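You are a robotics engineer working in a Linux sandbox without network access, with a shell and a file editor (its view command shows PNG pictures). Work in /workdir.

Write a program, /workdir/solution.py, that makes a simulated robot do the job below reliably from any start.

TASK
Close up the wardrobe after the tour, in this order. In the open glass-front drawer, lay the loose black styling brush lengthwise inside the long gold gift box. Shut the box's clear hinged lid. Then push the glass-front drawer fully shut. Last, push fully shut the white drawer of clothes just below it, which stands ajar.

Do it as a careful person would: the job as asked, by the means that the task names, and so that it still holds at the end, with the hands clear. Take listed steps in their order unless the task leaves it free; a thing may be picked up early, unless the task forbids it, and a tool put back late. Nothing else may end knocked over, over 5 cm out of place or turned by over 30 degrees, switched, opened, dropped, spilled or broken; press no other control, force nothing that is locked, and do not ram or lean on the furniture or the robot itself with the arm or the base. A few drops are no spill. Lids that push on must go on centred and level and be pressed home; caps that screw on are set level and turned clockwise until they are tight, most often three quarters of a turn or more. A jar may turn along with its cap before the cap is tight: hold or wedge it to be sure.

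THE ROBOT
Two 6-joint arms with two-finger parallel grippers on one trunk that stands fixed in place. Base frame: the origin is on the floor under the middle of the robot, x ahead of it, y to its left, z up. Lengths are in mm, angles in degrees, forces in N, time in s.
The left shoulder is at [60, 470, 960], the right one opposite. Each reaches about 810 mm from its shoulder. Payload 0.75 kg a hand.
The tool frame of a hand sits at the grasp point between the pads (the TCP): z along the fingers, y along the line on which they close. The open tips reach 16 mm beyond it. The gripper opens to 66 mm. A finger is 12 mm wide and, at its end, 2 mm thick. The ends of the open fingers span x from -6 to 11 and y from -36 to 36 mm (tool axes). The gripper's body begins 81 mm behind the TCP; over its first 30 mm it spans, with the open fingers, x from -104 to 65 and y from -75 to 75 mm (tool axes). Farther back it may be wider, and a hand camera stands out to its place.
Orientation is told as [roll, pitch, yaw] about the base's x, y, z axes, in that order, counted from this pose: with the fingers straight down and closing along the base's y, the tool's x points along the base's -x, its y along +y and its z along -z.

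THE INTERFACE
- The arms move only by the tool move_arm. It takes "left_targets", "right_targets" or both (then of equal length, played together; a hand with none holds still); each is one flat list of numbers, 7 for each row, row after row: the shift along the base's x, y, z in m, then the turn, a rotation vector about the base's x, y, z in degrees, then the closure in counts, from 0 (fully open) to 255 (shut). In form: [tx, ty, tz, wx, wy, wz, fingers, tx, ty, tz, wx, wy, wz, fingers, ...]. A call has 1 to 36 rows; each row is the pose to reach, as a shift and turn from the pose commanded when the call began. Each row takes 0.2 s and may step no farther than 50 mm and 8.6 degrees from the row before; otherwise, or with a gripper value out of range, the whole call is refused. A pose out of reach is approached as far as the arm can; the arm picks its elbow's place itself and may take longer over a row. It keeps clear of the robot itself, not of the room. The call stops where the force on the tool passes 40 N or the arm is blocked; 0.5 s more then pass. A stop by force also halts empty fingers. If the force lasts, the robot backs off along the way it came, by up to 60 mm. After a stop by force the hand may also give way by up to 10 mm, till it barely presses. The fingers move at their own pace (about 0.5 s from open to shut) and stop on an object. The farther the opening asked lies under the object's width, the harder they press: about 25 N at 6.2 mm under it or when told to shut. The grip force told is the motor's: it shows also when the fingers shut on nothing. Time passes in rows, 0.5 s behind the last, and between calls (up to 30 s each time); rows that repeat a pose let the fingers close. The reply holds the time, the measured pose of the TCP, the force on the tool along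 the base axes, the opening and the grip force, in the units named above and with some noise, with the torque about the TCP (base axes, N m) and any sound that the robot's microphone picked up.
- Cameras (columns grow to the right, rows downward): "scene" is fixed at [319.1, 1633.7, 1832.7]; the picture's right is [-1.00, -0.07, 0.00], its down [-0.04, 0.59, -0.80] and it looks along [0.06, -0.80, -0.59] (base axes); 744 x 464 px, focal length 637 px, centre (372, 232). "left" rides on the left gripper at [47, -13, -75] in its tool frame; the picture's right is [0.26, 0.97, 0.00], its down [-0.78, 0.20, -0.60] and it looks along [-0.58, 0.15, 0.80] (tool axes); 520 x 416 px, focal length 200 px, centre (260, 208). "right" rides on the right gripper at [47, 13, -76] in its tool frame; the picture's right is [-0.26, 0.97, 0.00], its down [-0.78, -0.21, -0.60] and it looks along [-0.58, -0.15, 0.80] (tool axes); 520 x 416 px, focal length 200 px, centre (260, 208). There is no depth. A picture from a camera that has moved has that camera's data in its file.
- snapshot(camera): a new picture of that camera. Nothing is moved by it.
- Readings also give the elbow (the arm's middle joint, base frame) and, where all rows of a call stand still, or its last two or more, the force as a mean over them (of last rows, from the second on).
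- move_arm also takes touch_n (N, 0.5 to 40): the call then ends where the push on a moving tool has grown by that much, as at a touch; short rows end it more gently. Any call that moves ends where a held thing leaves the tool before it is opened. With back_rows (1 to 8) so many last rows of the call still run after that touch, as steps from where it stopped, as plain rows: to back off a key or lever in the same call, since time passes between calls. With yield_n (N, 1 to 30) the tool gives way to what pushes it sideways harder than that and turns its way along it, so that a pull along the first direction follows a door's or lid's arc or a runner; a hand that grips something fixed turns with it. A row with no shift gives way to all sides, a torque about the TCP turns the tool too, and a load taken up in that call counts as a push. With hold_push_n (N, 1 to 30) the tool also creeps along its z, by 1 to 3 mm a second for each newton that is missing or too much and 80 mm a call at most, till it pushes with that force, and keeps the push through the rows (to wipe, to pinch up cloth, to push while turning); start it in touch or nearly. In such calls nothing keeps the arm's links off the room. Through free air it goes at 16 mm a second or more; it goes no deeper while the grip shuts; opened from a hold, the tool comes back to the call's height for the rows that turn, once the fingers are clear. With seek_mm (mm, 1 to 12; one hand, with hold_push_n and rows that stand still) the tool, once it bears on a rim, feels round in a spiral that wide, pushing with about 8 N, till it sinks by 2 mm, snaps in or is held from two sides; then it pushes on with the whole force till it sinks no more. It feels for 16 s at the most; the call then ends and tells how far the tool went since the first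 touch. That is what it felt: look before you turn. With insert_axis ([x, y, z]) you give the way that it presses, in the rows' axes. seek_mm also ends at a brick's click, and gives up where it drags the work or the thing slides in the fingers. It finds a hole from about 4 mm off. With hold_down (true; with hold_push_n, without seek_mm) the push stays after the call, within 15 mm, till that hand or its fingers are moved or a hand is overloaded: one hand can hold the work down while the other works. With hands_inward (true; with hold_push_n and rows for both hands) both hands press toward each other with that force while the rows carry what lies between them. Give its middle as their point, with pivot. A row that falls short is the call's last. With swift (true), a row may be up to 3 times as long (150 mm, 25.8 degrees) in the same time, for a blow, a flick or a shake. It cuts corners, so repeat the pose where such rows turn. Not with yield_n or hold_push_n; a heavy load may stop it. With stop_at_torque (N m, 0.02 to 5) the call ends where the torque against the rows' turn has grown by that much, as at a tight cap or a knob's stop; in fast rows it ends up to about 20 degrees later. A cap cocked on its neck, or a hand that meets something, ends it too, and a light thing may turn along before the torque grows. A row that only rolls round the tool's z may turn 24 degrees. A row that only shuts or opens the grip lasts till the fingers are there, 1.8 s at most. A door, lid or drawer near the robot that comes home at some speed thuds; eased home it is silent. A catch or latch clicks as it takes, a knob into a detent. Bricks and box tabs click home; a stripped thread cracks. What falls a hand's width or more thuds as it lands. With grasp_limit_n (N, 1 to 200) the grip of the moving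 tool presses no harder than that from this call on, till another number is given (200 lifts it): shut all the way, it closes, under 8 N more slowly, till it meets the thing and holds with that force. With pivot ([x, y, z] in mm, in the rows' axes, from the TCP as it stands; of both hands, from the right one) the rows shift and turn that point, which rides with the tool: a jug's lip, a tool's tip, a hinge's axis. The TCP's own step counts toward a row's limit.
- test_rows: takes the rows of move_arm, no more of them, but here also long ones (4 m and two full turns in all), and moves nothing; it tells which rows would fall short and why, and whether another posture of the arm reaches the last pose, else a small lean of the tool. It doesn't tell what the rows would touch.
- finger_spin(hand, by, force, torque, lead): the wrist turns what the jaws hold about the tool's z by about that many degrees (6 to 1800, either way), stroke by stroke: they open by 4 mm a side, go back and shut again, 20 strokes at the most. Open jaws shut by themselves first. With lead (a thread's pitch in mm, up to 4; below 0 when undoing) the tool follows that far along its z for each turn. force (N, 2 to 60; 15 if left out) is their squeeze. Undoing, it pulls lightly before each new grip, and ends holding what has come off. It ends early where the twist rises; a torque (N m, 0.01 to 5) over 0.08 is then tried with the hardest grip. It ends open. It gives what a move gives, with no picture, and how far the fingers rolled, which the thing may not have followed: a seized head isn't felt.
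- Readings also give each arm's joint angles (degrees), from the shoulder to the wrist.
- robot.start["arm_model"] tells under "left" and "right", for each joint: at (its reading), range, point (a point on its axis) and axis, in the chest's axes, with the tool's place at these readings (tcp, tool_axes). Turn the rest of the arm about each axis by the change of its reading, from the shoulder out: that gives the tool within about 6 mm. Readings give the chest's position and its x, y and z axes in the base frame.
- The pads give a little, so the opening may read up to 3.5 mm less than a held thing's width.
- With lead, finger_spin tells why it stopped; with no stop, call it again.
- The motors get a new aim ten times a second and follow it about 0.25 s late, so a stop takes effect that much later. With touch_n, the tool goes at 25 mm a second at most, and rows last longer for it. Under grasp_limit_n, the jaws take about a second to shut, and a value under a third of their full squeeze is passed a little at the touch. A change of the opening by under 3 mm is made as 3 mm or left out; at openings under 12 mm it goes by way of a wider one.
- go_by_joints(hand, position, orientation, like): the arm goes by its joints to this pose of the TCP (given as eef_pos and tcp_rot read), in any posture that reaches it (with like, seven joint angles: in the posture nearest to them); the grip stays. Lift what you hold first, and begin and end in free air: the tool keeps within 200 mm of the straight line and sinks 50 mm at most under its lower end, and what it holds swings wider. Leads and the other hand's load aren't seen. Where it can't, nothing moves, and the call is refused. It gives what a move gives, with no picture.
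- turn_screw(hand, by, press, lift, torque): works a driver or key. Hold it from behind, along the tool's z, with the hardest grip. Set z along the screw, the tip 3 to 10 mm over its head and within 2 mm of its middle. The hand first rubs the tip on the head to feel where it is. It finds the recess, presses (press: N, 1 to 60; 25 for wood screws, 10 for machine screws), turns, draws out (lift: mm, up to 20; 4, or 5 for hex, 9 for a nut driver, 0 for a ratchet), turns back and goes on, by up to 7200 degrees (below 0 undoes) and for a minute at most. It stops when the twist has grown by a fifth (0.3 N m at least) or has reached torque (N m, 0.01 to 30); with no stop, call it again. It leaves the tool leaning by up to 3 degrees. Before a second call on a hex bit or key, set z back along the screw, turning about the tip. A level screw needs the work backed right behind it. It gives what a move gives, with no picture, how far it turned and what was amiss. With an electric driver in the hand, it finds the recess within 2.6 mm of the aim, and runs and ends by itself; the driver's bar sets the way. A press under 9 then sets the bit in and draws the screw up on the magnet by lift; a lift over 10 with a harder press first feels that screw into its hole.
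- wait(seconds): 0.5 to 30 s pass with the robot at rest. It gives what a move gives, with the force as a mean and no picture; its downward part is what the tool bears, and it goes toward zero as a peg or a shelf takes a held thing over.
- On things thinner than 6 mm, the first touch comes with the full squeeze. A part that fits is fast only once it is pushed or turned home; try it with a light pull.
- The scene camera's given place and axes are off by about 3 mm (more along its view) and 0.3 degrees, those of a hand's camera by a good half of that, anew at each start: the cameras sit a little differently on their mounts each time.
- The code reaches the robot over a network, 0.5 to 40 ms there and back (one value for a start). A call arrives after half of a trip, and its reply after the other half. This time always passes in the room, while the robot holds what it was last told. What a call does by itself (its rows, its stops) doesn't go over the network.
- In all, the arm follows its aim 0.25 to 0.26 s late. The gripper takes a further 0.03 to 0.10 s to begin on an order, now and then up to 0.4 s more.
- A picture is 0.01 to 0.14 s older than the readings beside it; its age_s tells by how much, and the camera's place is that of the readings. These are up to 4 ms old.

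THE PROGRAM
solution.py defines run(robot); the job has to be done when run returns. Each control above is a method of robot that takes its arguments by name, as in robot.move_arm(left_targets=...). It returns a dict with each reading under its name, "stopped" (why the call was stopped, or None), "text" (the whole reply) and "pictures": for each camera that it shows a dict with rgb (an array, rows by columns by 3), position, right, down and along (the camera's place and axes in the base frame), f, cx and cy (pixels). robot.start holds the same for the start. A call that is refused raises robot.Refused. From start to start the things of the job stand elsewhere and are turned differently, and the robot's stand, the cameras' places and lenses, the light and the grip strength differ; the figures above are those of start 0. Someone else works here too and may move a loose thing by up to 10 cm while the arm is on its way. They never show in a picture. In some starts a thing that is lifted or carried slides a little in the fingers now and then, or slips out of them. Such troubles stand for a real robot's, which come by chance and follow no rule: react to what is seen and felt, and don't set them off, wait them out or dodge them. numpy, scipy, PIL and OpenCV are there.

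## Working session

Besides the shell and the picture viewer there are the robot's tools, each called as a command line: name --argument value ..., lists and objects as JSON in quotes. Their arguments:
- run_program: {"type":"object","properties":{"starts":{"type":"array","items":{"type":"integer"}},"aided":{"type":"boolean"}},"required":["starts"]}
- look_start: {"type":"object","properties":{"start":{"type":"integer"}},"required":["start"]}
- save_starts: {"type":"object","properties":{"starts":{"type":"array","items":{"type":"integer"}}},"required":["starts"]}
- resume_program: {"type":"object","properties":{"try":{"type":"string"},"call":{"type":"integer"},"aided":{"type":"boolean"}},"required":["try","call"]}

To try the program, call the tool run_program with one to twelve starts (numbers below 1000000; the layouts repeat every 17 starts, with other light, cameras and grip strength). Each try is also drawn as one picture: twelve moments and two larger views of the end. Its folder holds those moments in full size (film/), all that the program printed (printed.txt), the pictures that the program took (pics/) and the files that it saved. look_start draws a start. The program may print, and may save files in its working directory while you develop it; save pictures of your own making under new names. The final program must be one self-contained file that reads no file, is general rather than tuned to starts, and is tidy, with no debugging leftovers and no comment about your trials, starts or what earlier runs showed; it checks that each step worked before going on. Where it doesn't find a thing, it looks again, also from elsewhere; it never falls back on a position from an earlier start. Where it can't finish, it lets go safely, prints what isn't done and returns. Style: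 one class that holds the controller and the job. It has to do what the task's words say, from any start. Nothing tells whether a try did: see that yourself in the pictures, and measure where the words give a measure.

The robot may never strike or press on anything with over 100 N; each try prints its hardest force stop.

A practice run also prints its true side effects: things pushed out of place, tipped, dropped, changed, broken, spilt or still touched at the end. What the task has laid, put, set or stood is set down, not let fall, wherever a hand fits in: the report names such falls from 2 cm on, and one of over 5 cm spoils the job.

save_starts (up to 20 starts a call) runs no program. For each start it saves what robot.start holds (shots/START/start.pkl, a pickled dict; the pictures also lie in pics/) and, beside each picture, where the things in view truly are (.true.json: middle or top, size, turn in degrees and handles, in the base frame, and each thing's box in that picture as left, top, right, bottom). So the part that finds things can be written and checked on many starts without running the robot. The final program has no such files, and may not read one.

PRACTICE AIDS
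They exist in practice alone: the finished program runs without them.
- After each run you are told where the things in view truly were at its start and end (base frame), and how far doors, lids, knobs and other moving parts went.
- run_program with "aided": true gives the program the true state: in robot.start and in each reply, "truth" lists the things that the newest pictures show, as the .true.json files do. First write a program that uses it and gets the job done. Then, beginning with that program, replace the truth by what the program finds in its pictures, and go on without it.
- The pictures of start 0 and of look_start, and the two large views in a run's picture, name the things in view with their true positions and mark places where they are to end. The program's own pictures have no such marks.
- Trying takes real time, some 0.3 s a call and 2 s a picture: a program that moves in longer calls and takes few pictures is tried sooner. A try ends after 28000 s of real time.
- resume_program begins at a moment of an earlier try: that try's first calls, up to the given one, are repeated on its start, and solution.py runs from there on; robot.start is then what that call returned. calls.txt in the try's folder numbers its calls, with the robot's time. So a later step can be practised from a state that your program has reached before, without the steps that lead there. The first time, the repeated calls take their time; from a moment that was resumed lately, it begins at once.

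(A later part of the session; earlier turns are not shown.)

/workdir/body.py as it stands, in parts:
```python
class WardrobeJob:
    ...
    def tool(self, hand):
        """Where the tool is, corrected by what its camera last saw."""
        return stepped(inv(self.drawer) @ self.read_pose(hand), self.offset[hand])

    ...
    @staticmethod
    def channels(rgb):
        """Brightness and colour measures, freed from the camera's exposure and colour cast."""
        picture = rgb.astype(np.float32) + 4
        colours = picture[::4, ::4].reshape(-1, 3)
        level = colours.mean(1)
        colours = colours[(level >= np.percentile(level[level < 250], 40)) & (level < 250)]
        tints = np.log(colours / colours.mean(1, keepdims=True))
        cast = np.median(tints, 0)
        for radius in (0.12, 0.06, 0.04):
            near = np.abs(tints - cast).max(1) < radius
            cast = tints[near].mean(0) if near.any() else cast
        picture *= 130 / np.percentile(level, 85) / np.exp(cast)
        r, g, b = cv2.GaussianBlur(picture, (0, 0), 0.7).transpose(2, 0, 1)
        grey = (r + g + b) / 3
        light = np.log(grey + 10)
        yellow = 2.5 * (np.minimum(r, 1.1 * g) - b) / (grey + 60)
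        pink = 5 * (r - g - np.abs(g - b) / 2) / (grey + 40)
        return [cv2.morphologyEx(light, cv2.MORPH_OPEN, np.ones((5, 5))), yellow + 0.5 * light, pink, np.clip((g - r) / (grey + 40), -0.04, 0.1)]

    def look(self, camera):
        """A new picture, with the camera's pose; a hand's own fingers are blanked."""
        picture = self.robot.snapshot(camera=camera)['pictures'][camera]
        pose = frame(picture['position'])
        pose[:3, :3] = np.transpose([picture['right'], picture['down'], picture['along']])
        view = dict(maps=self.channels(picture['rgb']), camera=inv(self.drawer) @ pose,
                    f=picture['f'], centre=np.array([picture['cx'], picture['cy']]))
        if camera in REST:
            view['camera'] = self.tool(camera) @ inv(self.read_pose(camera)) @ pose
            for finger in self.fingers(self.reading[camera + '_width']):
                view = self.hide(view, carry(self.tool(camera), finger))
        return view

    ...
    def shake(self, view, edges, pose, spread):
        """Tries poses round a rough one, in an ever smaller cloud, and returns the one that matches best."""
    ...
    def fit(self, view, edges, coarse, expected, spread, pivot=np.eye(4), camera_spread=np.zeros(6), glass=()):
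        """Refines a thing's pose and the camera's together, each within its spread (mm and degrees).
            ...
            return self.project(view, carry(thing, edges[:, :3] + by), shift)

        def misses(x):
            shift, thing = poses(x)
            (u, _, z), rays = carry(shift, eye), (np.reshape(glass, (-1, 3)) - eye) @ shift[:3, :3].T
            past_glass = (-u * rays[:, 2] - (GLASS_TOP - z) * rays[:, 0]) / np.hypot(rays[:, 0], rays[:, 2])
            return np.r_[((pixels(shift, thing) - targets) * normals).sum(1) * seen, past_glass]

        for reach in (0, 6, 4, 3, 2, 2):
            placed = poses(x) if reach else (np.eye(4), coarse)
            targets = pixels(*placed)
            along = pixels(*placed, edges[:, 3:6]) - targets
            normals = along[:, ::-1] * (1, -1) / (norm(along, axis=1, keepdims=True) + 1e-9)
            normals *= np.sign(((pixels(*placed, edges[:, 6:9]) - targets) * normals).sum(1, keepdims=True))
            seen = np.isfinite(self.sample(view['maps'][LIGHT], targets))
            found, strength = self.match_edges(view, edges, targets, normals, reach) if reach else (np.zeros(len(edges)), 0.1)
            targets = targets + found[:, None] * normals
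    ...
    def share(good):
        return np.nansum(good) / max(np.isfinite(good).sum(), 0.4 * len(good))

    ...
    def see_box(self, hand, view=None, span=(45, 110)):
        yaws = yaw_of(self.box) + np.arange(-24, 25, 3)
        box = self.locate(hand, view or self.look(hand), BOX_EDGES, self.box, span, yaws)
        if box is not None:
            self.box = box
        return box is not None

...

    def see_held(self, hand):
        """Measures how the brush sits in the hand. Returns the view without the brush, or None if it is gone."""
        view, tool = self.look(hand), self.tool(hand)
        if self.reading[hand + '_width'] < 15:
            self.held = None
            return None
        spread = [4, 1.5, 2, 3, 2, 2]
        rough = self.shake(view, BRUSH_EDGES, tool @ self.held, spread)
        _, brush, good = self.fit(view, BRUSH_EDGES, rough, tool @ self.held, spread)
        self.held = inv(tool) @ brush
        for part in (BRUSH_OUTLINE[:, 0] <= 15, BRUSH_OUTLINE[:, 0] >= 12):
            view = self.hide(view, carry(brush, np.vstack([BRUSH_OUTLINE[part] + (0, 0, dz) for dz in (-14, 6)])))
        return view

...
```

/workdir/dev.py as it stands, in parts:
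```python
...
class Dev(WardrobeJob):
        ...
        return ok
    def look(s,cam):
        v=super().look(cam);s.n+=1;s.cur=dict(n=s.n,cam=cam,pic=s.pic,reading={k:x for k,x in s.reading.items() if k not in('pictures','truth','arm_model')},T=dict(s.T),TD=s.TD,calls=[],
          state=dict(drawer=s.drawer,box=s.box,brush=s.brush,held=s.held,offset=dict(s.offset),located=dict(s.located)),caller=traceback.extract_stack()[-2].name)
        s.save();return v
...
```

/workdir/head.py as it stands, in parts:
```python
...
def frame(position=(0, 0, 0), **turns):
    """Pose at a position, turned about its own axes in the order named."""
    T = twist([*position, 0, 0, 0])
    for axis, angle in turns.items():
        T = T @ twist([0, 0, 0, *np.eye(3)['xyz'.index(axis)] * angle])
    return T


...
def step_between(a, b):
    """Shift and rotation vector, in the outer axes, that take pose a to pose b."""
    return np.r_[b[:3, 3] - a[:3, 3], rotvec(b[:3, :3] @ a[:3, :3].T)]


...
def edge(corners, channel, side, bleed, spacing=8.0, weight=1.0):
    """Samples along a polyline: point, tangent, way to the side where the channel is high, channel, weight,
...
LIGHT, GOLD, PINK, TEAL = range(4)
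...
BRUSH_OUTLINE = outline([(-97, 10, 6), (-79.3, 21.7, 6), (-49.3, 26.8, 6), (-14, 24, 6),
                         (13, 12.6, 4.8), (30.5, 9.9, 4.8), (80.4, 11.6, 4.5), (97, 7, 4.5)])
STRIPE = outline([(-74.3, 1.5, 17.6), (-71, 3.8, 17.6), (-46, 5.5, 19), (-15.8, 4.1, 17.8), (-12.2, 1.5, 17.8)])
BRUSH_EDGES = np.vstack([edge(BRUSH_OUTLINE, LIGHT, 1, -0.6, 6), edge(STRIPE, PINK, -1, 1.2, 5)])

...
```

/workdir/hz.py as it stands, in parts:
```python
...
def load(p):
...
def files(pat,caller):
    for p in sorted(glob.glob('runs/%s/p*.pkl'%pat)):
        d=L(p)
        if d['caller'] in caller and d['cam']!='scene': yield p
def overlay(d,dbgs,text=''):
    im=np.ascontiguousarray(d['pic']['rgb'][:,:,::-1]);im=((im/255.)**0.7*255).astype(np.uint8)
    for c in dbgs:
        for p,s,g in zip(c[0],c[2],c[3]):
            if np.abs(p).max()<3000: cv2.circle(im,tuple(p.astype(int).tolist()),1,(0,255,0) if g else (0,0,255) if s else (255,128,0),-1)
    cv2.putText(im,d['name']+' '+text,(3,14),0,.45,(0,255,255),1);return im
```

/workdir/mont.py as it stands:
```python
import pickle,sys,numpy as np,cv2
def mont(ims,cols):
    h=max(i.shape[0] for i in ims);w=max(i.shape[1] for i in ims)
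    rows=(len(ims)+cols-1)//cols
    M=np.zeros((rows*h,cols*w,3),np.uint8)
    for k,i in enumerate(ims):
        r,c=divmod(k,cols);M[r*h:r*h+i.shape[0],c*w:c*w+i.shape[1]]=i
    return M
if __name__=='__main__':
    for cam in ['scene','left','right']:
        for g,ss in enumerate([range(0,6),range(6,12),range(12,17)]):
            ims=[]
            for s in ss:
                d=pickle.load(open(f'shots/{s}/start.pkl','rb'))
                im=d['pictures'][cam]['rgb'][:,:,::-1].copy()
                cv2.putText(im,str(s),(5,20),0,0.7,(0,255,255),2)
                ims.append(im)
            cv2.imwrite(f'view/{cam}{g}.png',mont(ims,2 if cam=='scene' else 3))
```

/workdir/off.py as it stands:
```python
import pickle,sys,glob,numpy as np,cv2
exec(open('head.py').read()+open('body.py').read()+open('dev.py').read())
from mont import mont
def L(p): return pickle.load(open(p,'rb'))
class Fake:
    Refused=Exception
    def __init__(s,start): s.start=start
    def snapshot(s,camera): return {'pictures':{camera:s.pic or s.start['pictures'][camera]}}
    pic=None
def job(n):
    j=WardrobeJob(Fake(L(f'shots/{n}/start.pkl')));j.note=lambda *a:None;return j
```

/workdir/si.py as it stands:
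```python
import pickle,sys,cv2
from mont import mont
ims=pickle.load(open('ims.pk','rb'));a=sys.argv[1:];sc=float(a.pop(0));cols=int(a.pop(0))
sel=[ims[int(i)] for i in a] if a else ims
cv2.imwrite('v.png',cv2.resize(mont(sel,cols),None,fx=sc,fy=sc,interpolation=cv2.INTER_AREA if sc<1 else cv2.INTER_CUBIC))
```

View /workdir/v.png

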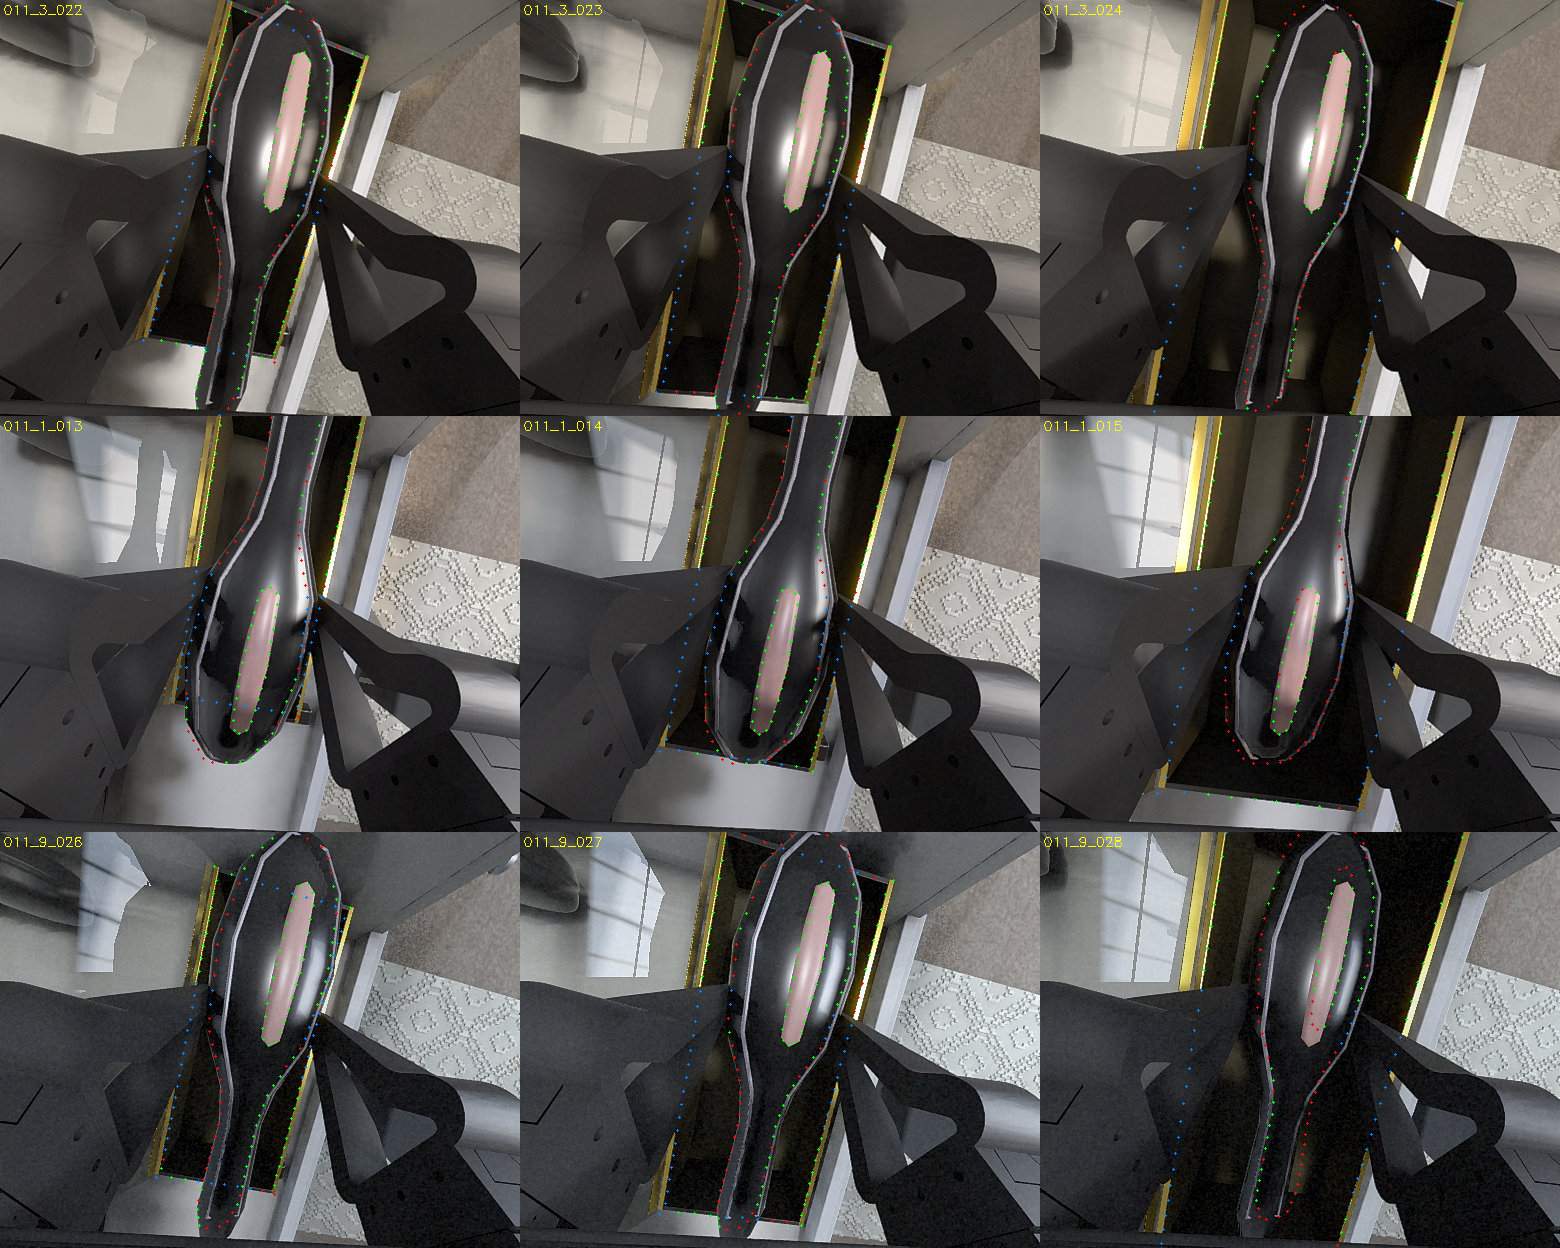

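```bash
cd /workdir && python - <<'E'
h=open('head.py').read()
h=h.replace("BRUSH_EDGES = np.vstack([edge(BRUSH_OUTLINE, LIGHT, 1, -0.6, 6), edge(STRIPE, PINK, -1, 1.2, 5)])","STRIPE_EDGES = edge(STRIPE, PINK, -1, 1.2, 4)\nBRUSH_EDGES = np.vstack([edge(BRUSH_OUTLINE, LIGHT, 1, -0.6, 6), STRIPE_EDGES])")
open('head.py','w').write(h)
s=open('body.py').read()
s=s.replace("def see_held(self, hand):","def see_held(self, hand, edges=BRUSH_EDGES):")
s=s.replace("rough = self.shake(view, BRUSH_EDGES, tool @ self.held, spread)","rough = self.shake(view, edges, tool @ self.held, spread)")
s=s.replace("self.fit(view, BRUSH_EDGES, rough, tool @ self.held, spread)","self.fit(view, edges, rough, tool @ self.held, spread)")
open('body.py','w').write(s)
E
cat > ev2.py <<'E'
from hz import *
ims=[];held=None;ER=[]
def ypr(T):
    x=T[:3,0]*np.sign(-T[1,0]);return np.r_[T[:3,3],np.degrees(np.arctan2(x[0],-x[1])),np.degrees(np.arcsin(T[2,0])),np.degrees(np.arcsin(T[2,1]))]
for f in files(sys.argv[1],('see_held','see_brush')):
    j,d=load(f);h='left';z=j.tool(h)[2,3]
    if d['caller']=='see_brush': held=None;continue
    if j.held is None or d['reading']['left_width']<15: continue
    if held is not None: j.held=held
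    over=j.tool(h)[1,3]<-250;old=j.held
    v=j.see_held(h,STRIPE_EDGES if over else BRUSH_EDGES);held=j.held
    g=v['dbg']
    sh=j.share(np.where(g[2],g[3],np.nan));tb=d['T']['styling brush']
    msg='%s z%d sh %.2f %s'%(d['name'],z,sh,step_between(np.eye(4),inv(old)@held))
    if over:
        j.box=inv(j.drawer)@d['TD']@d['box'];j.offset[h]=np.zeros(6)
        ok=j.see_box(h,v,span=(20,4))
        if ok:
            rel=ypr(inv(j.box)@j.tool(h)@j.held);tr=ypr(inv(d['box'])@d['brush']);gd=v['good'];ER.append((rel-tr)[:4])
            print(msg,'box %.2f'%j.share(gd),'ends',int(np.nansum(gd[52:])),'err',(rel-tr)[:4],rel[4:],'t',tb['tilt'])
        else: print(msg,'NOBOX')
        ims.append(overlay(d,[g,v['dbg']]))
    elif len(sys.argv)>2: print(msg,ypr(j.tool(h)@j.held)[4:],'t',tb['tilt'],'z',(j.tool(h)@j.held)[2,3].round()-tb['centre'][2])
print(np.mean(ER,0),np.std(ER,0))
pickle.dump(ims,open('ims.pk','wb'))
E
python ev2.py '011_start[0123]*' x | cut -c1-150
```

```text
011_0_010 z717 sh 0.95 [ 0.1 -0.   3.4 -2.   0.5 -0.2] [-0.4 -2.1] t 0 z 4.0
011_0_011 z785 sh 0.97 [ 0.4  0.4  1.8  0.3 -0.4  0.2] [-0.  -1.7] t 0 z 5.0
011_0_012 z845 sh 0.86 [-0.1  0.2  0.2 -0.2 -0.3  0.1] [1.3 3.7] t 6 z 0.0
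011_0_013 z797 sh 1.00 [-0.6 -0.4  0.1 -0.1 -0.5 -0. ] box 0.83 ends 1 err [ 0.2 -4.1  2.   0.6] [3.  4.6] t 6
011_0_014 z791 sh 0.96 [-0.1  0.1  0.   0.2  0.4 -0.1] [4.7 0.1] t 5 z 6.0
011_0_020 z716 sh 0.75 [ 5.1  0.6  2.3  2.4  1.2 -0.4] [-1.4  2.4] t 0 z 2.0
011_0_021 z783 sh 0.75 [ 0.2  0.4  1.5  2.2  0.1 -0.6] [-1.5  4.1] t 0 z 3.0
011_0_022 z845 sh 0.70 [ 0.2  0.2  0.1  0.4 -0.2 -0.1] [-1.3  8. ] t 5 z -7.0
011_0_023 z795 sh 1.00 [-0.2 -0.4  0.9 -1.2 -0.2 -0.7] box 0.80 ends 1 err [ 1.9 -1.7 -3.6  0.3] [-0.7  7. ] t 5
011_0_024 z788 sh 0.91 [ 1.7 -1.   3.9 -4.2 -2.1  0.2] [ 3.  -0.1] t 5 z 5.0
011_0_030 z715 sh 0.85 [ 0.9 -0.   5.3 -1.2 -0.2  0.1] [ 0.  -1.1] t 0 z 4.0
011_0_031 z780 sh 0.96 [-0.7  0.4  2.7  0.5 -1.6  0.5] [ 2.1 -1.6] t 1 z 6.0
011_0_032 z843 sh 0.86 [ 0.6  0.2  0.2  0.  -0.3 -0. ] [2.1 2.4] t 5 z -1.0
011_0_033 z794 sh 1.00 [-0.8 -0.1  0.1 -0.3 -0.5 -0.2] box 0.83 ends 2 err [-0.1 -1.5  1.2  0.6] [4.  2.5] t 5
011_0_034 z772 sh 1.00 [ 0.2 -0.2  0.1 -0.1 -0.3  0.1] box 0.80 ends 2 err [ 1.2  0.6 -2.1  0.8] [3.8 3.2] t 6
011_0_035 z744 sh 1.00 [-0.1  0.2  0.2 -0.5 -0.1  0.1] box 0.83 ends 7 err [ 0.   0.4 -2.   0.3] [3.5 2.7] t 5
011_1_010 z714 sh 0.88 [ 0.6 -0.1  7.  -1.6 -0.3  0.3] [-0.1 -1.5] t 0 z 5.0
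011_1_011 z784 sh 0.86 [-0.1  0.1  1.4 -0.3 -0.9  0.1] [ 1.  -2.2] t 0 z 8.0
011_1_012 z838 sh 0.74 [ 0.3  0.2  0.2  0.4 -0.8  0.3] [2.1 4.7] t 6 z 3.0
011_1_013 z794 sh 1.00 [-1.4 -0.1 -0.4 -0.1 -0.5 -0. ] box 0.87 ends 1 err [ 2.5  1.5 -0.1  0.9] [3.7 3.9] t 7
011_1_014 z772 sh 1.00 [ 0.4 -0.3 -0.1  0.3 -0.1 -0.1] box 0.87 ends 3 err [ 2.3 -0.4 -4.   0.6] [3.9 3.9] t 7
011_1_015 z742 sh 1.00 [-0.3  0.  -0.1 -0.1  0.  -0. ] box 0.80 ends 6 err [ 1.1  2.6 -2.8  0.2] [2.8 4.7] t 7
011_14_010 z717 sh 0.80 [ 6.  -1.1  2.3  0.6  0.3 -0. ] [-0.8  0.7] t 1 z 1.0
011_14_011 z783 sh 0.58 [ 2.   0.6  2.3  3.2  1.  -0.9] [-2.2  3.3] t 1 z 3.0
011_14_012 z792 sh 0.60 [ 0.7  1.   1.1  2.7 -1.  -0. ] [-0. 10.] t 3 z 5.0
011_14_017 z716 sh 0.81 [ 3.5 -0.8  4.8  1.7  1.3 -0.4] [-0.2  1.5] t 0 z 4.0
011_14_018 z785 sh 0.81 [ 1.4  0.3  2.4 -0.3 -0.5  0.3] [-0.2  0.7] t 1 z 6.0
011_14_019 z782 sh 0.88 [-0.4 -0.3 -0.1 -1.2 -0.5 -0.2] [ 2.  -0.4] t 2 z 3.0
011_14_024 z715 sh 0.91 [-0.1  0.2  3.3 -0.8  0.8 -0.7] [ 0.6 -0.3] t 0 z 4.0
011_14_025 z784 sh 0.95 [ 0.1 -0.   1.9 -2.5  0.3  0.3] [-0.1 -2.8] t 0 z 5.0
011_14_026 z845 sh 0.64 [-1.2  1.  -1.4 -0.3  0.3  1.6] [0.  2.9] t 2 z -2.0
011_14_027 z794 sh 0.94 [-0.6 -0.9  0.4  0.4 -0.7 -1.5] box 0.97 ends 4 err [-0.7 -1.9 -2.4  0.7] [0.2 3.1] t 4
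011_14_028 z774 sh 1.00 [ 0.1 -0.2  0.3 -0.6 -0.5 -0.3] box 0.90 ends 2 err [ 1.3  1.9 -3.5 -0.1] [1.1 3.8] t 4
011_14_029 z743 sh 1.00 [-0.1 -0.3  0.4 -0.3 -0.3  0. ] box 0.80 ends 7 err [ 0.7  0.4 -4.3 -0.1] [2.2 3. ] t 5
011_2_014 z718 sh 0.79 [-2.1  1.4  3.9  0.6 -0.2  0.9] [-0.2  0.5] t 0 z 4.0
011_2_015 z785 sh 0.82 [-1.  -0.6  1.6  0.8  2.8  1.1] [-2.8  1.5] t 0 z 5.0
011_2_016 z784 sh 0.66 [-0.  -0.2 -1.4 -1.7  0.7 -0.1] [-2.8  2.4] t 3 z 4.0
011_2_021 z715 sh 0.91 [-0.2 -1.2  3.6 -0.  -0.4 -0.9] [ 0.6 -0. ] t 0 z 3.0
011_2_022 z782 sh 0.91 [-0.   0.4  1.3 -1.3  0.1  0.2] [ 0.4 -1. ] t 0 z 4.0
011_2_023 z847 sh 0.68 [ 0.4 -0.1  0.3  0.5 -0.4  0.2] [1.  2.3] t 5 z 5.0
011_2_024 z793 sh 1.00 [-0.6 -0.7 -0.4  0.9 -0.2  0.5] box 0.89 ends 3 err [ 0.7 -0.5 -2.6 -0.2] [1.9 3. ] t 8
011_2_025 z773 sh 1.00 [ 0.4  0.1 -0.1 -0.   0.2 -0.1] box 0.94 ends 3 err [ 0.9  1.8 -1.8  0.4] [1.7 1.1] t 8
011_2_026 z743 sh 1.00 [-0.  -0.1 -0.3  0.5  0.1 -0. ] box 0.90 ends 7 err [-0.8  2.7 -3.6  0.8] [0.7 4.9] t 8
011_3_012 z716 sh 0.89 [ 1.1  2.1  3.9 -0.4  1.2  0.4] [-1.1 -0.4] t 0 z 4.0
011_3_013 z783 sh 0.81 [ 0.6 -1.1  1.6 -1.7  1.4  0.3] [-2.3 -1.9] t 1 z 7.0
011_3_014 z786 sh 0.77 [-0.2  0.1  0.1 -0.1  0.2  0.1] [-2.2  1.9] t 5 z 7.0
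011_3_019 z715 sh 0.75 [ 3.1  1.2  3.4 -4.2  2.3  1.4] [-2.2 -4.2] t 1 z 4.0
011_3_020 z783 sh 0.86 [-0.3 -0.9  0.2 -1.8  1.1  0.2] [-3.1 -5.4] t 1 z 5.0
011_3_021 z839 sh 0.74 [ 0.3 -0.   1.9  0.  -1.2  0.4] [ -0.3 -18.4] t 14 z 5.0
011_3_022 z793 sh 1.00 [ 0.2 -0.1 -0.8  0.3 -0.4 -0.3] box 0.89 ends 6 err [ 0.3 -1.4  2.1 -0.6] [  1.9 -16.6] t 15
011_3_023 z771 sh 1.00 [-0.1  0.1  0.   0.1  0.2 -0.2] box 0.85 ends 7 err [ 1.8 -5.4  3.9 -1.1] [  0.2 -16.3] t 15
011_3_024 z742 sh 1.00 [ 0.3  0.2 -0.   0.1 -0.1  0.1] box 0.66 ends 1 err [ 1.8 -4.9  3.3 -0.9] [ -0.8 -17.2] t 15
011_3_025 z809 sh 0.80 [-0.1 -0.4  0.5  0.7 -0.8 -0.6] [0.7 2.7] t 6 z 3.0
011_3_031 z715 sh 0.81 [5.9 0.3 1.7 6.5 1.8 1.3] [-1.8  6.3] t 0 z 1.0
011_3_032 z780 sh 0.83 [-0.7  0.5  0.9 -0.9  1.1  0.4] [-1.8  6. ] t 1 z 3.0
011_3_033 z846 sh 0.73 [-0.1  0.   0.3 -0.   0.   0. ] [-2.4  2.9] t 3 z -2.0
011_3_034 z792 sh 1.00 [-0.1 -0.5  0.8 -0.3  0.3 -0.9] box 0.76 ends 2 err [ 0.8 -0.8 -4.5 -0.2] [-4.2  1.3] t 3
011_3_035 z789 sh 0.95 [ 0.6 -0.9  4.  -3.4 -3.7 -0.4] [2.4 0.1] t 7 z -5.0
011_3_041 z715 sh 0.91 [-0.4 -0.8  6.2  1.9  0.2 -0.7] [-0.2  2. ] t 0 z 5.0
011_3_042 z779 sh 0.95 [-0.1  0.2  2.  -1.8 -0.1  0.3] [0.8 0.7] t 1 z 7.0
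011_3_043 z845 sh 0.74 [-0.5 -0.   0.   0.2 -0.3  0.3] [1.  7.1] t 6 z 5.0
011_3_044 z794 sh 1.00 [ 0.3 -0.3 -0.2 -0.  -0.2 -0.3] box 0.76 ends 3 err [-0.2 -2.   0.8 -0.7] [-0.1  5.6] t 6
011_3_045 z772 sh 1.00 [-0.1 -0.3 -0.1 -0.2 -0.2  0. ] box 0.80 ends 3 err [-1.2 -1.8  3.6 -0.1] [3.  4.1] t 5
011_3_046 z741 sh 1.00 [ 0.1  0.2 -0.1 -0.8 -0.  -0.1] box 0.83 ends 7 err [-0.4 -4.7  4.2  0.1] [4.1 3.3] t 5
[ 0.7 -0.9 -0.8  0.1] [1.  2.4 2.9 0.6]
```

```bash
cd /workdir && sed -i "s/    elif len(sys.argv)>2: print(msg/    elif len(sys.argv)>2: ims2.append(overlay(d,[g])) if sh<.76 else 0;print(msg/; s/^ims=\[\];/ims=[];ims2=[];/; s/pickle.dump(ims,/pickle.dump(ims2 or ims,/" ev2.py && python ev2.py '011_start[0123]*' x >/dev/null; python si.py 1 3 0 2 3 4 5 6 7 8 9
```

```text
(no output)
```

View /workdir/v.png

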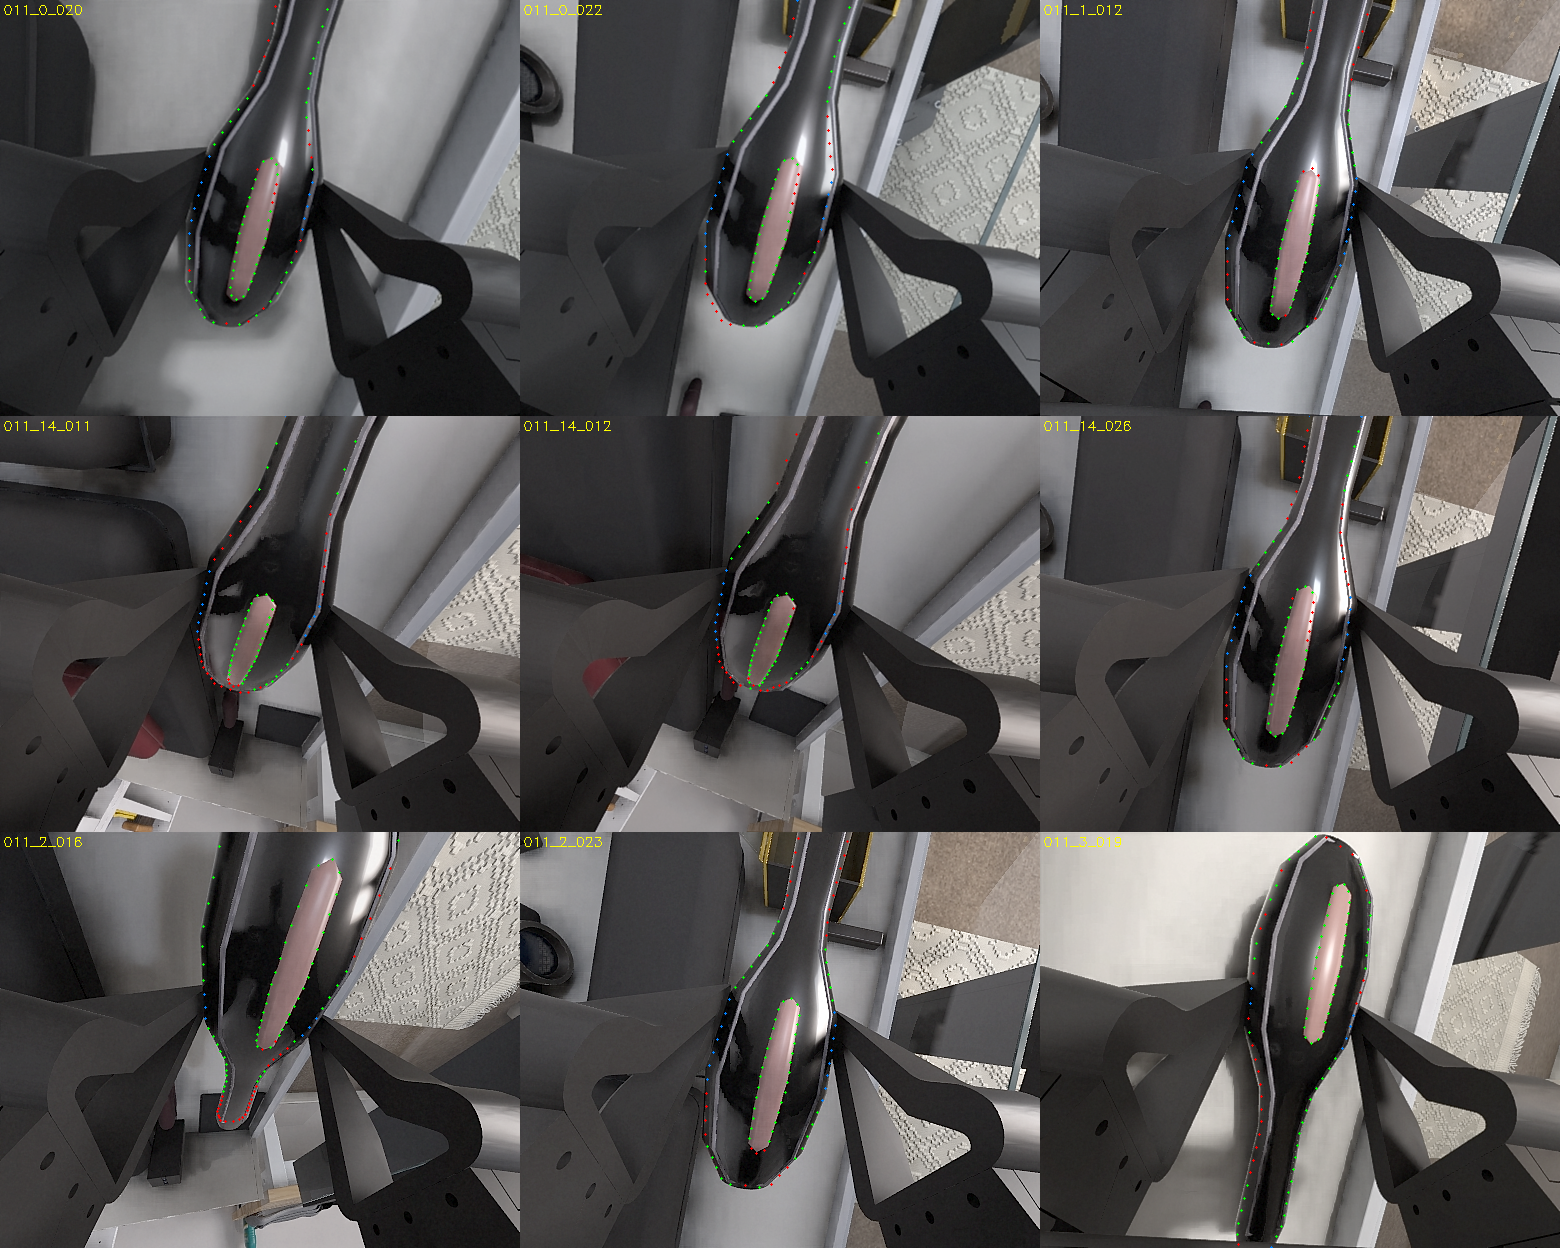

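```bash
cd /workdir && python - <<'E'
s=open('body.py').read()
s=s.replace('''    def channels(rgb):
        """Brightness and colour measures, freed from the camera's exposure and colour cast."""''','''    def channels(rgb, glint):
        """Brightness and colour measures, freed from exposure, colour cast and bright lines up to glint pixels wide."""''')
s=s.replace("return [cv2.morphologyEx(light, cv2.MORPH_OPEN, np.ones((5, 5))), yellow + 0.5 * light, pink,","matt = cv2.morphologyEx(light, cv2.MORPH_OPEN, cv2.getStructuringElement(cv2.MORPH_ELLIPSE, (glint, glint)))\n        return [matt, yellow + 0.5 * light, pink,")
s=s.replace("def look(self, camera):","def look(self, camera, glint=5):").replace("self.channels(picture['rgb'])","self.channels(picture['rgb'], glint)")
s=s.replace("view, tool = self.look(hand), self.tool(hand)","view, tool = self.look(hand, GL), self.tool(hand)")
open('body.py','w').write(s)
d=open('dev.py').read()
d=d.replace("def look(s,cam):\n        v=super().look(cam)","def look(s,cam,*a,**k):\n        v=super().look(cam,*a,**k)")
open('dev.py','w').write(d)
E
cat > ev3.py <<'E'
from hz import *
import off
D=[]
for f in files('0[01][19]_*',('see_held','see_brush')):
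    j,d=load(f)
    D.append((f,d['caller']=='see_held' and j.held is not None and d['reading']['left_width']>15 and j.tool('left')[1,3]>-250))
for gl in map(int,sys.argv[1:]):
    off.GL=gl;held=None;S=[];C=[];P=[];ims=[]
    for f,ok in D:
        if not ok: held=None;continue
        j,d=load(f);first=held is None
        if first: j.held=j.held@frame((0,0,3))
        else: j.held=held
        old=j.held;v=j.see_held('left');held=j.held;g=v['dbg'];S.append(j.share(np.where(g[2],g[3],np.nan)))
        if not first: C.append(step_between(np.eye(4),inv(old)@held))
        if S[-1]<.72: ims.append(overlay(d,[g]))
    print(gl,len(S),'share %.3f'%np.mean(S),np.sort(S)[:8].round(2).tolist(),np.mean(C,0).round(2).tolist(),np.std(C,0).round(2).tolist())
pickle.dump(ims,open('ims.pk','wb'))
E
OMP_NUM_THREADS=1 python ev3.py 5 9 19 13
```

```text
5 69 share 0.838 [0.56, 0.6, 0.65, 0.66, 0.66, 0.68, 0.68, 0.71] [0.15, -0.02, 0.95, -0.3, -0.15, 0.13] [0.79, 0.55, 1.18, 1.37, 0.87, 0.45]
9 69 share 0.834 [0.59, 0.6, 0.65, 0.67, 0.67, 0.67, 0.68, 0.7] [0.1, -0.05, 1.0, -0.29, -0.2, 0.13] [1.07, 0.5, 1.03, 0.84, 1.06, 0.45]
19 69 share 0.824 [0.59, 0.61, 0.63, 0.63, 0.69, 0.69, 0.7, 0.7] [0.17, -0.07, 0.96, -0.28, -0.11, 0.11] [0.99, 0.47, 1.05, 0.85, 1.03, 0.4]
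13 69 share 0.832 [0.58, 0.65, 0.66, 0.66, 0.67, 0.69, 0.7, 0.7] [0.2, -0.07, 0.98, -0.23, -0.09, 0.08] [1.13, 0.49, 0.91, 0.98, 0.94, 0.45]
```

```bash
cd /workdir && python si.py 1 3 0 1 2 3 4 5
```

```text
(no output)
```

View /workdir/v.png

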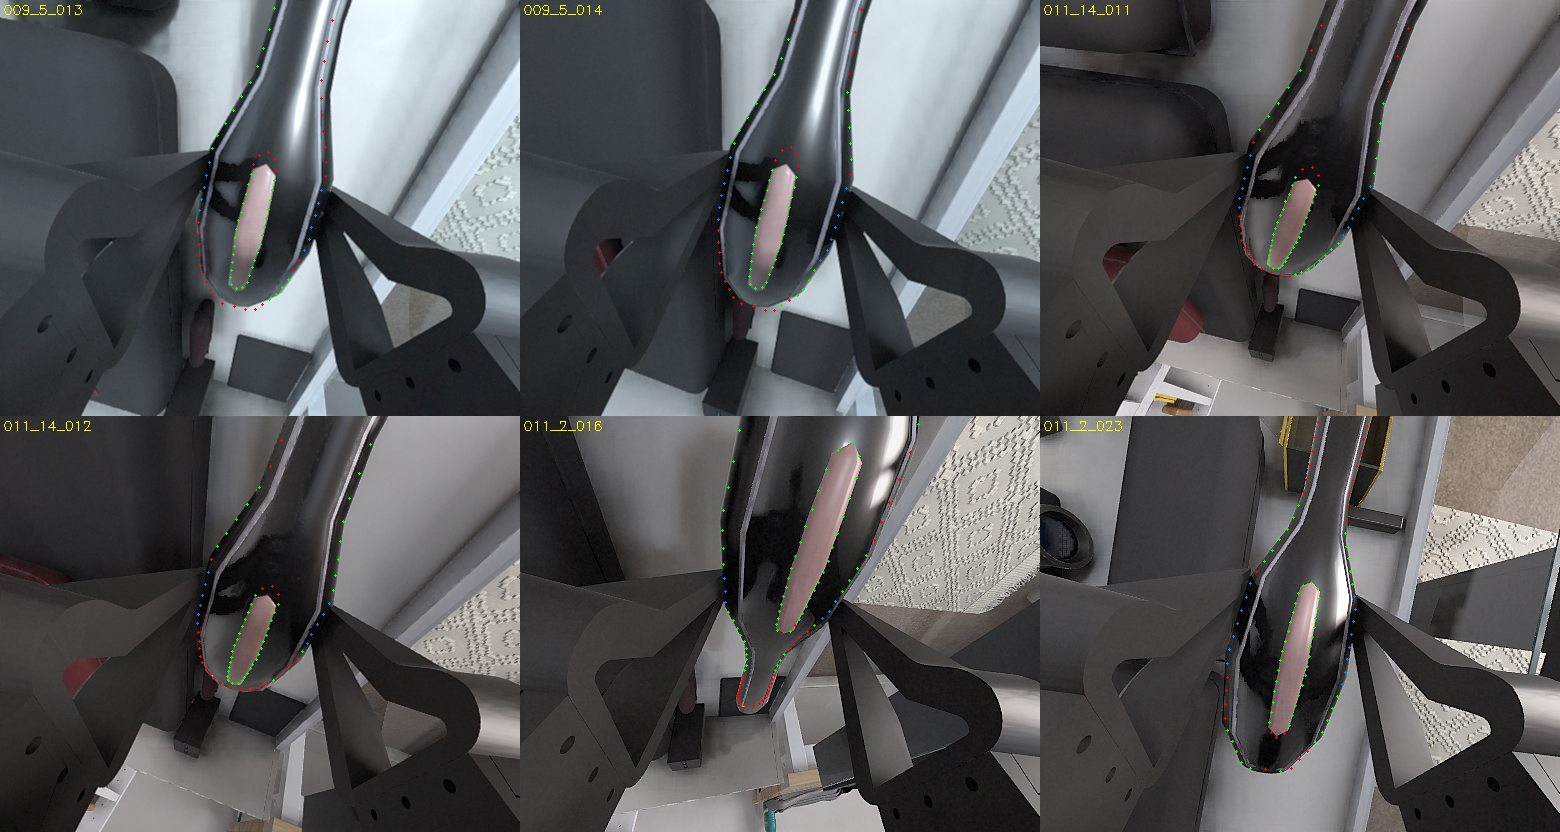

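```bash
cd /workdir && python - <<'E'
s=open('body.py').read()
s=s.replace("for reach in (0, 6, 4, 3, 2, 2):","zoom = max(1, view['f'] / norm(coarse[:3, 3] - eye))\n        for reach in (0, *np.geomspace(RE * zoom, 2, 6).round()):")
open('body.py','w').write(s)
h=open('head.py').read()
h=h.replace("STRIPE_EDGES = edge(STRIPE, PINK, -1, 1.2, 4)","STRIPE_EDGES = edge(STRIPE, PINK, -1, 1.2, 4)\nSTRIPE_EDGES[:, 10] += 3 * np.abs(STRIPE_EDGES[:, 6])")
open('head.py','w').write(h)
e=open('ev3.py').read()
e=e.replace("for gl in map(int,sys.argv[1:]):\n    off.GL=gl;","for gl in map(eval,sys.argv[1:]):\n    off.GL,off.RE=gl;")
open('ev3.py','w').write(e)
E
(OMP_NUM_THREADS=1 python ev3.py 13,6 9,6 >o1.txt & sleep 3; OMP_NUM_THREADS=1 python ev3.py 9,8 13,8 > o2.txt; wait; cat o1.txt o2.txt)
```

```text
(13, 6) 69 share 0.841 [0.62, 0.69, 0.69, 0.7, 0.7, 0.7, 0.71, 0.71] [0.19, 0.03, 0.8, -0.11, -0.36, 0.12] [0.63, 0.34, 1.02, 0.74, 0.84, 0.37]
(9, 6) 69 share 0.845 [0.59, 0.66, 0.69, 0.69, 0.7, 0.72, 0.72, 0.72] [0.18, 0.05, 0.74, -0.1, -0.32, 0.14] [0.64, 0.34, 1.04, 0.8, 0.8, 0.32]
(9, 8) 69 share 0.847 [0.63, 0.7, 0.7, 0.71, 0.71, 0.72, 0.72, 0.73] [0.2, 0.02, 0.82, -0.15, -0.38, 0.11] [0.61, 0.36, 1.05, 0.83, 0.82, 0.27]
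(13, 8) 69 share 0.839 [0.62, 0.69, 0.69, 0.69, 0.7, 0.7, 0.7, 0.71] [0.2, 0.03, 0.8, -0.13, -0.37, 0.12] [0.61, 0.35, 1.05, 0.75, 0.81, 0.26]
```

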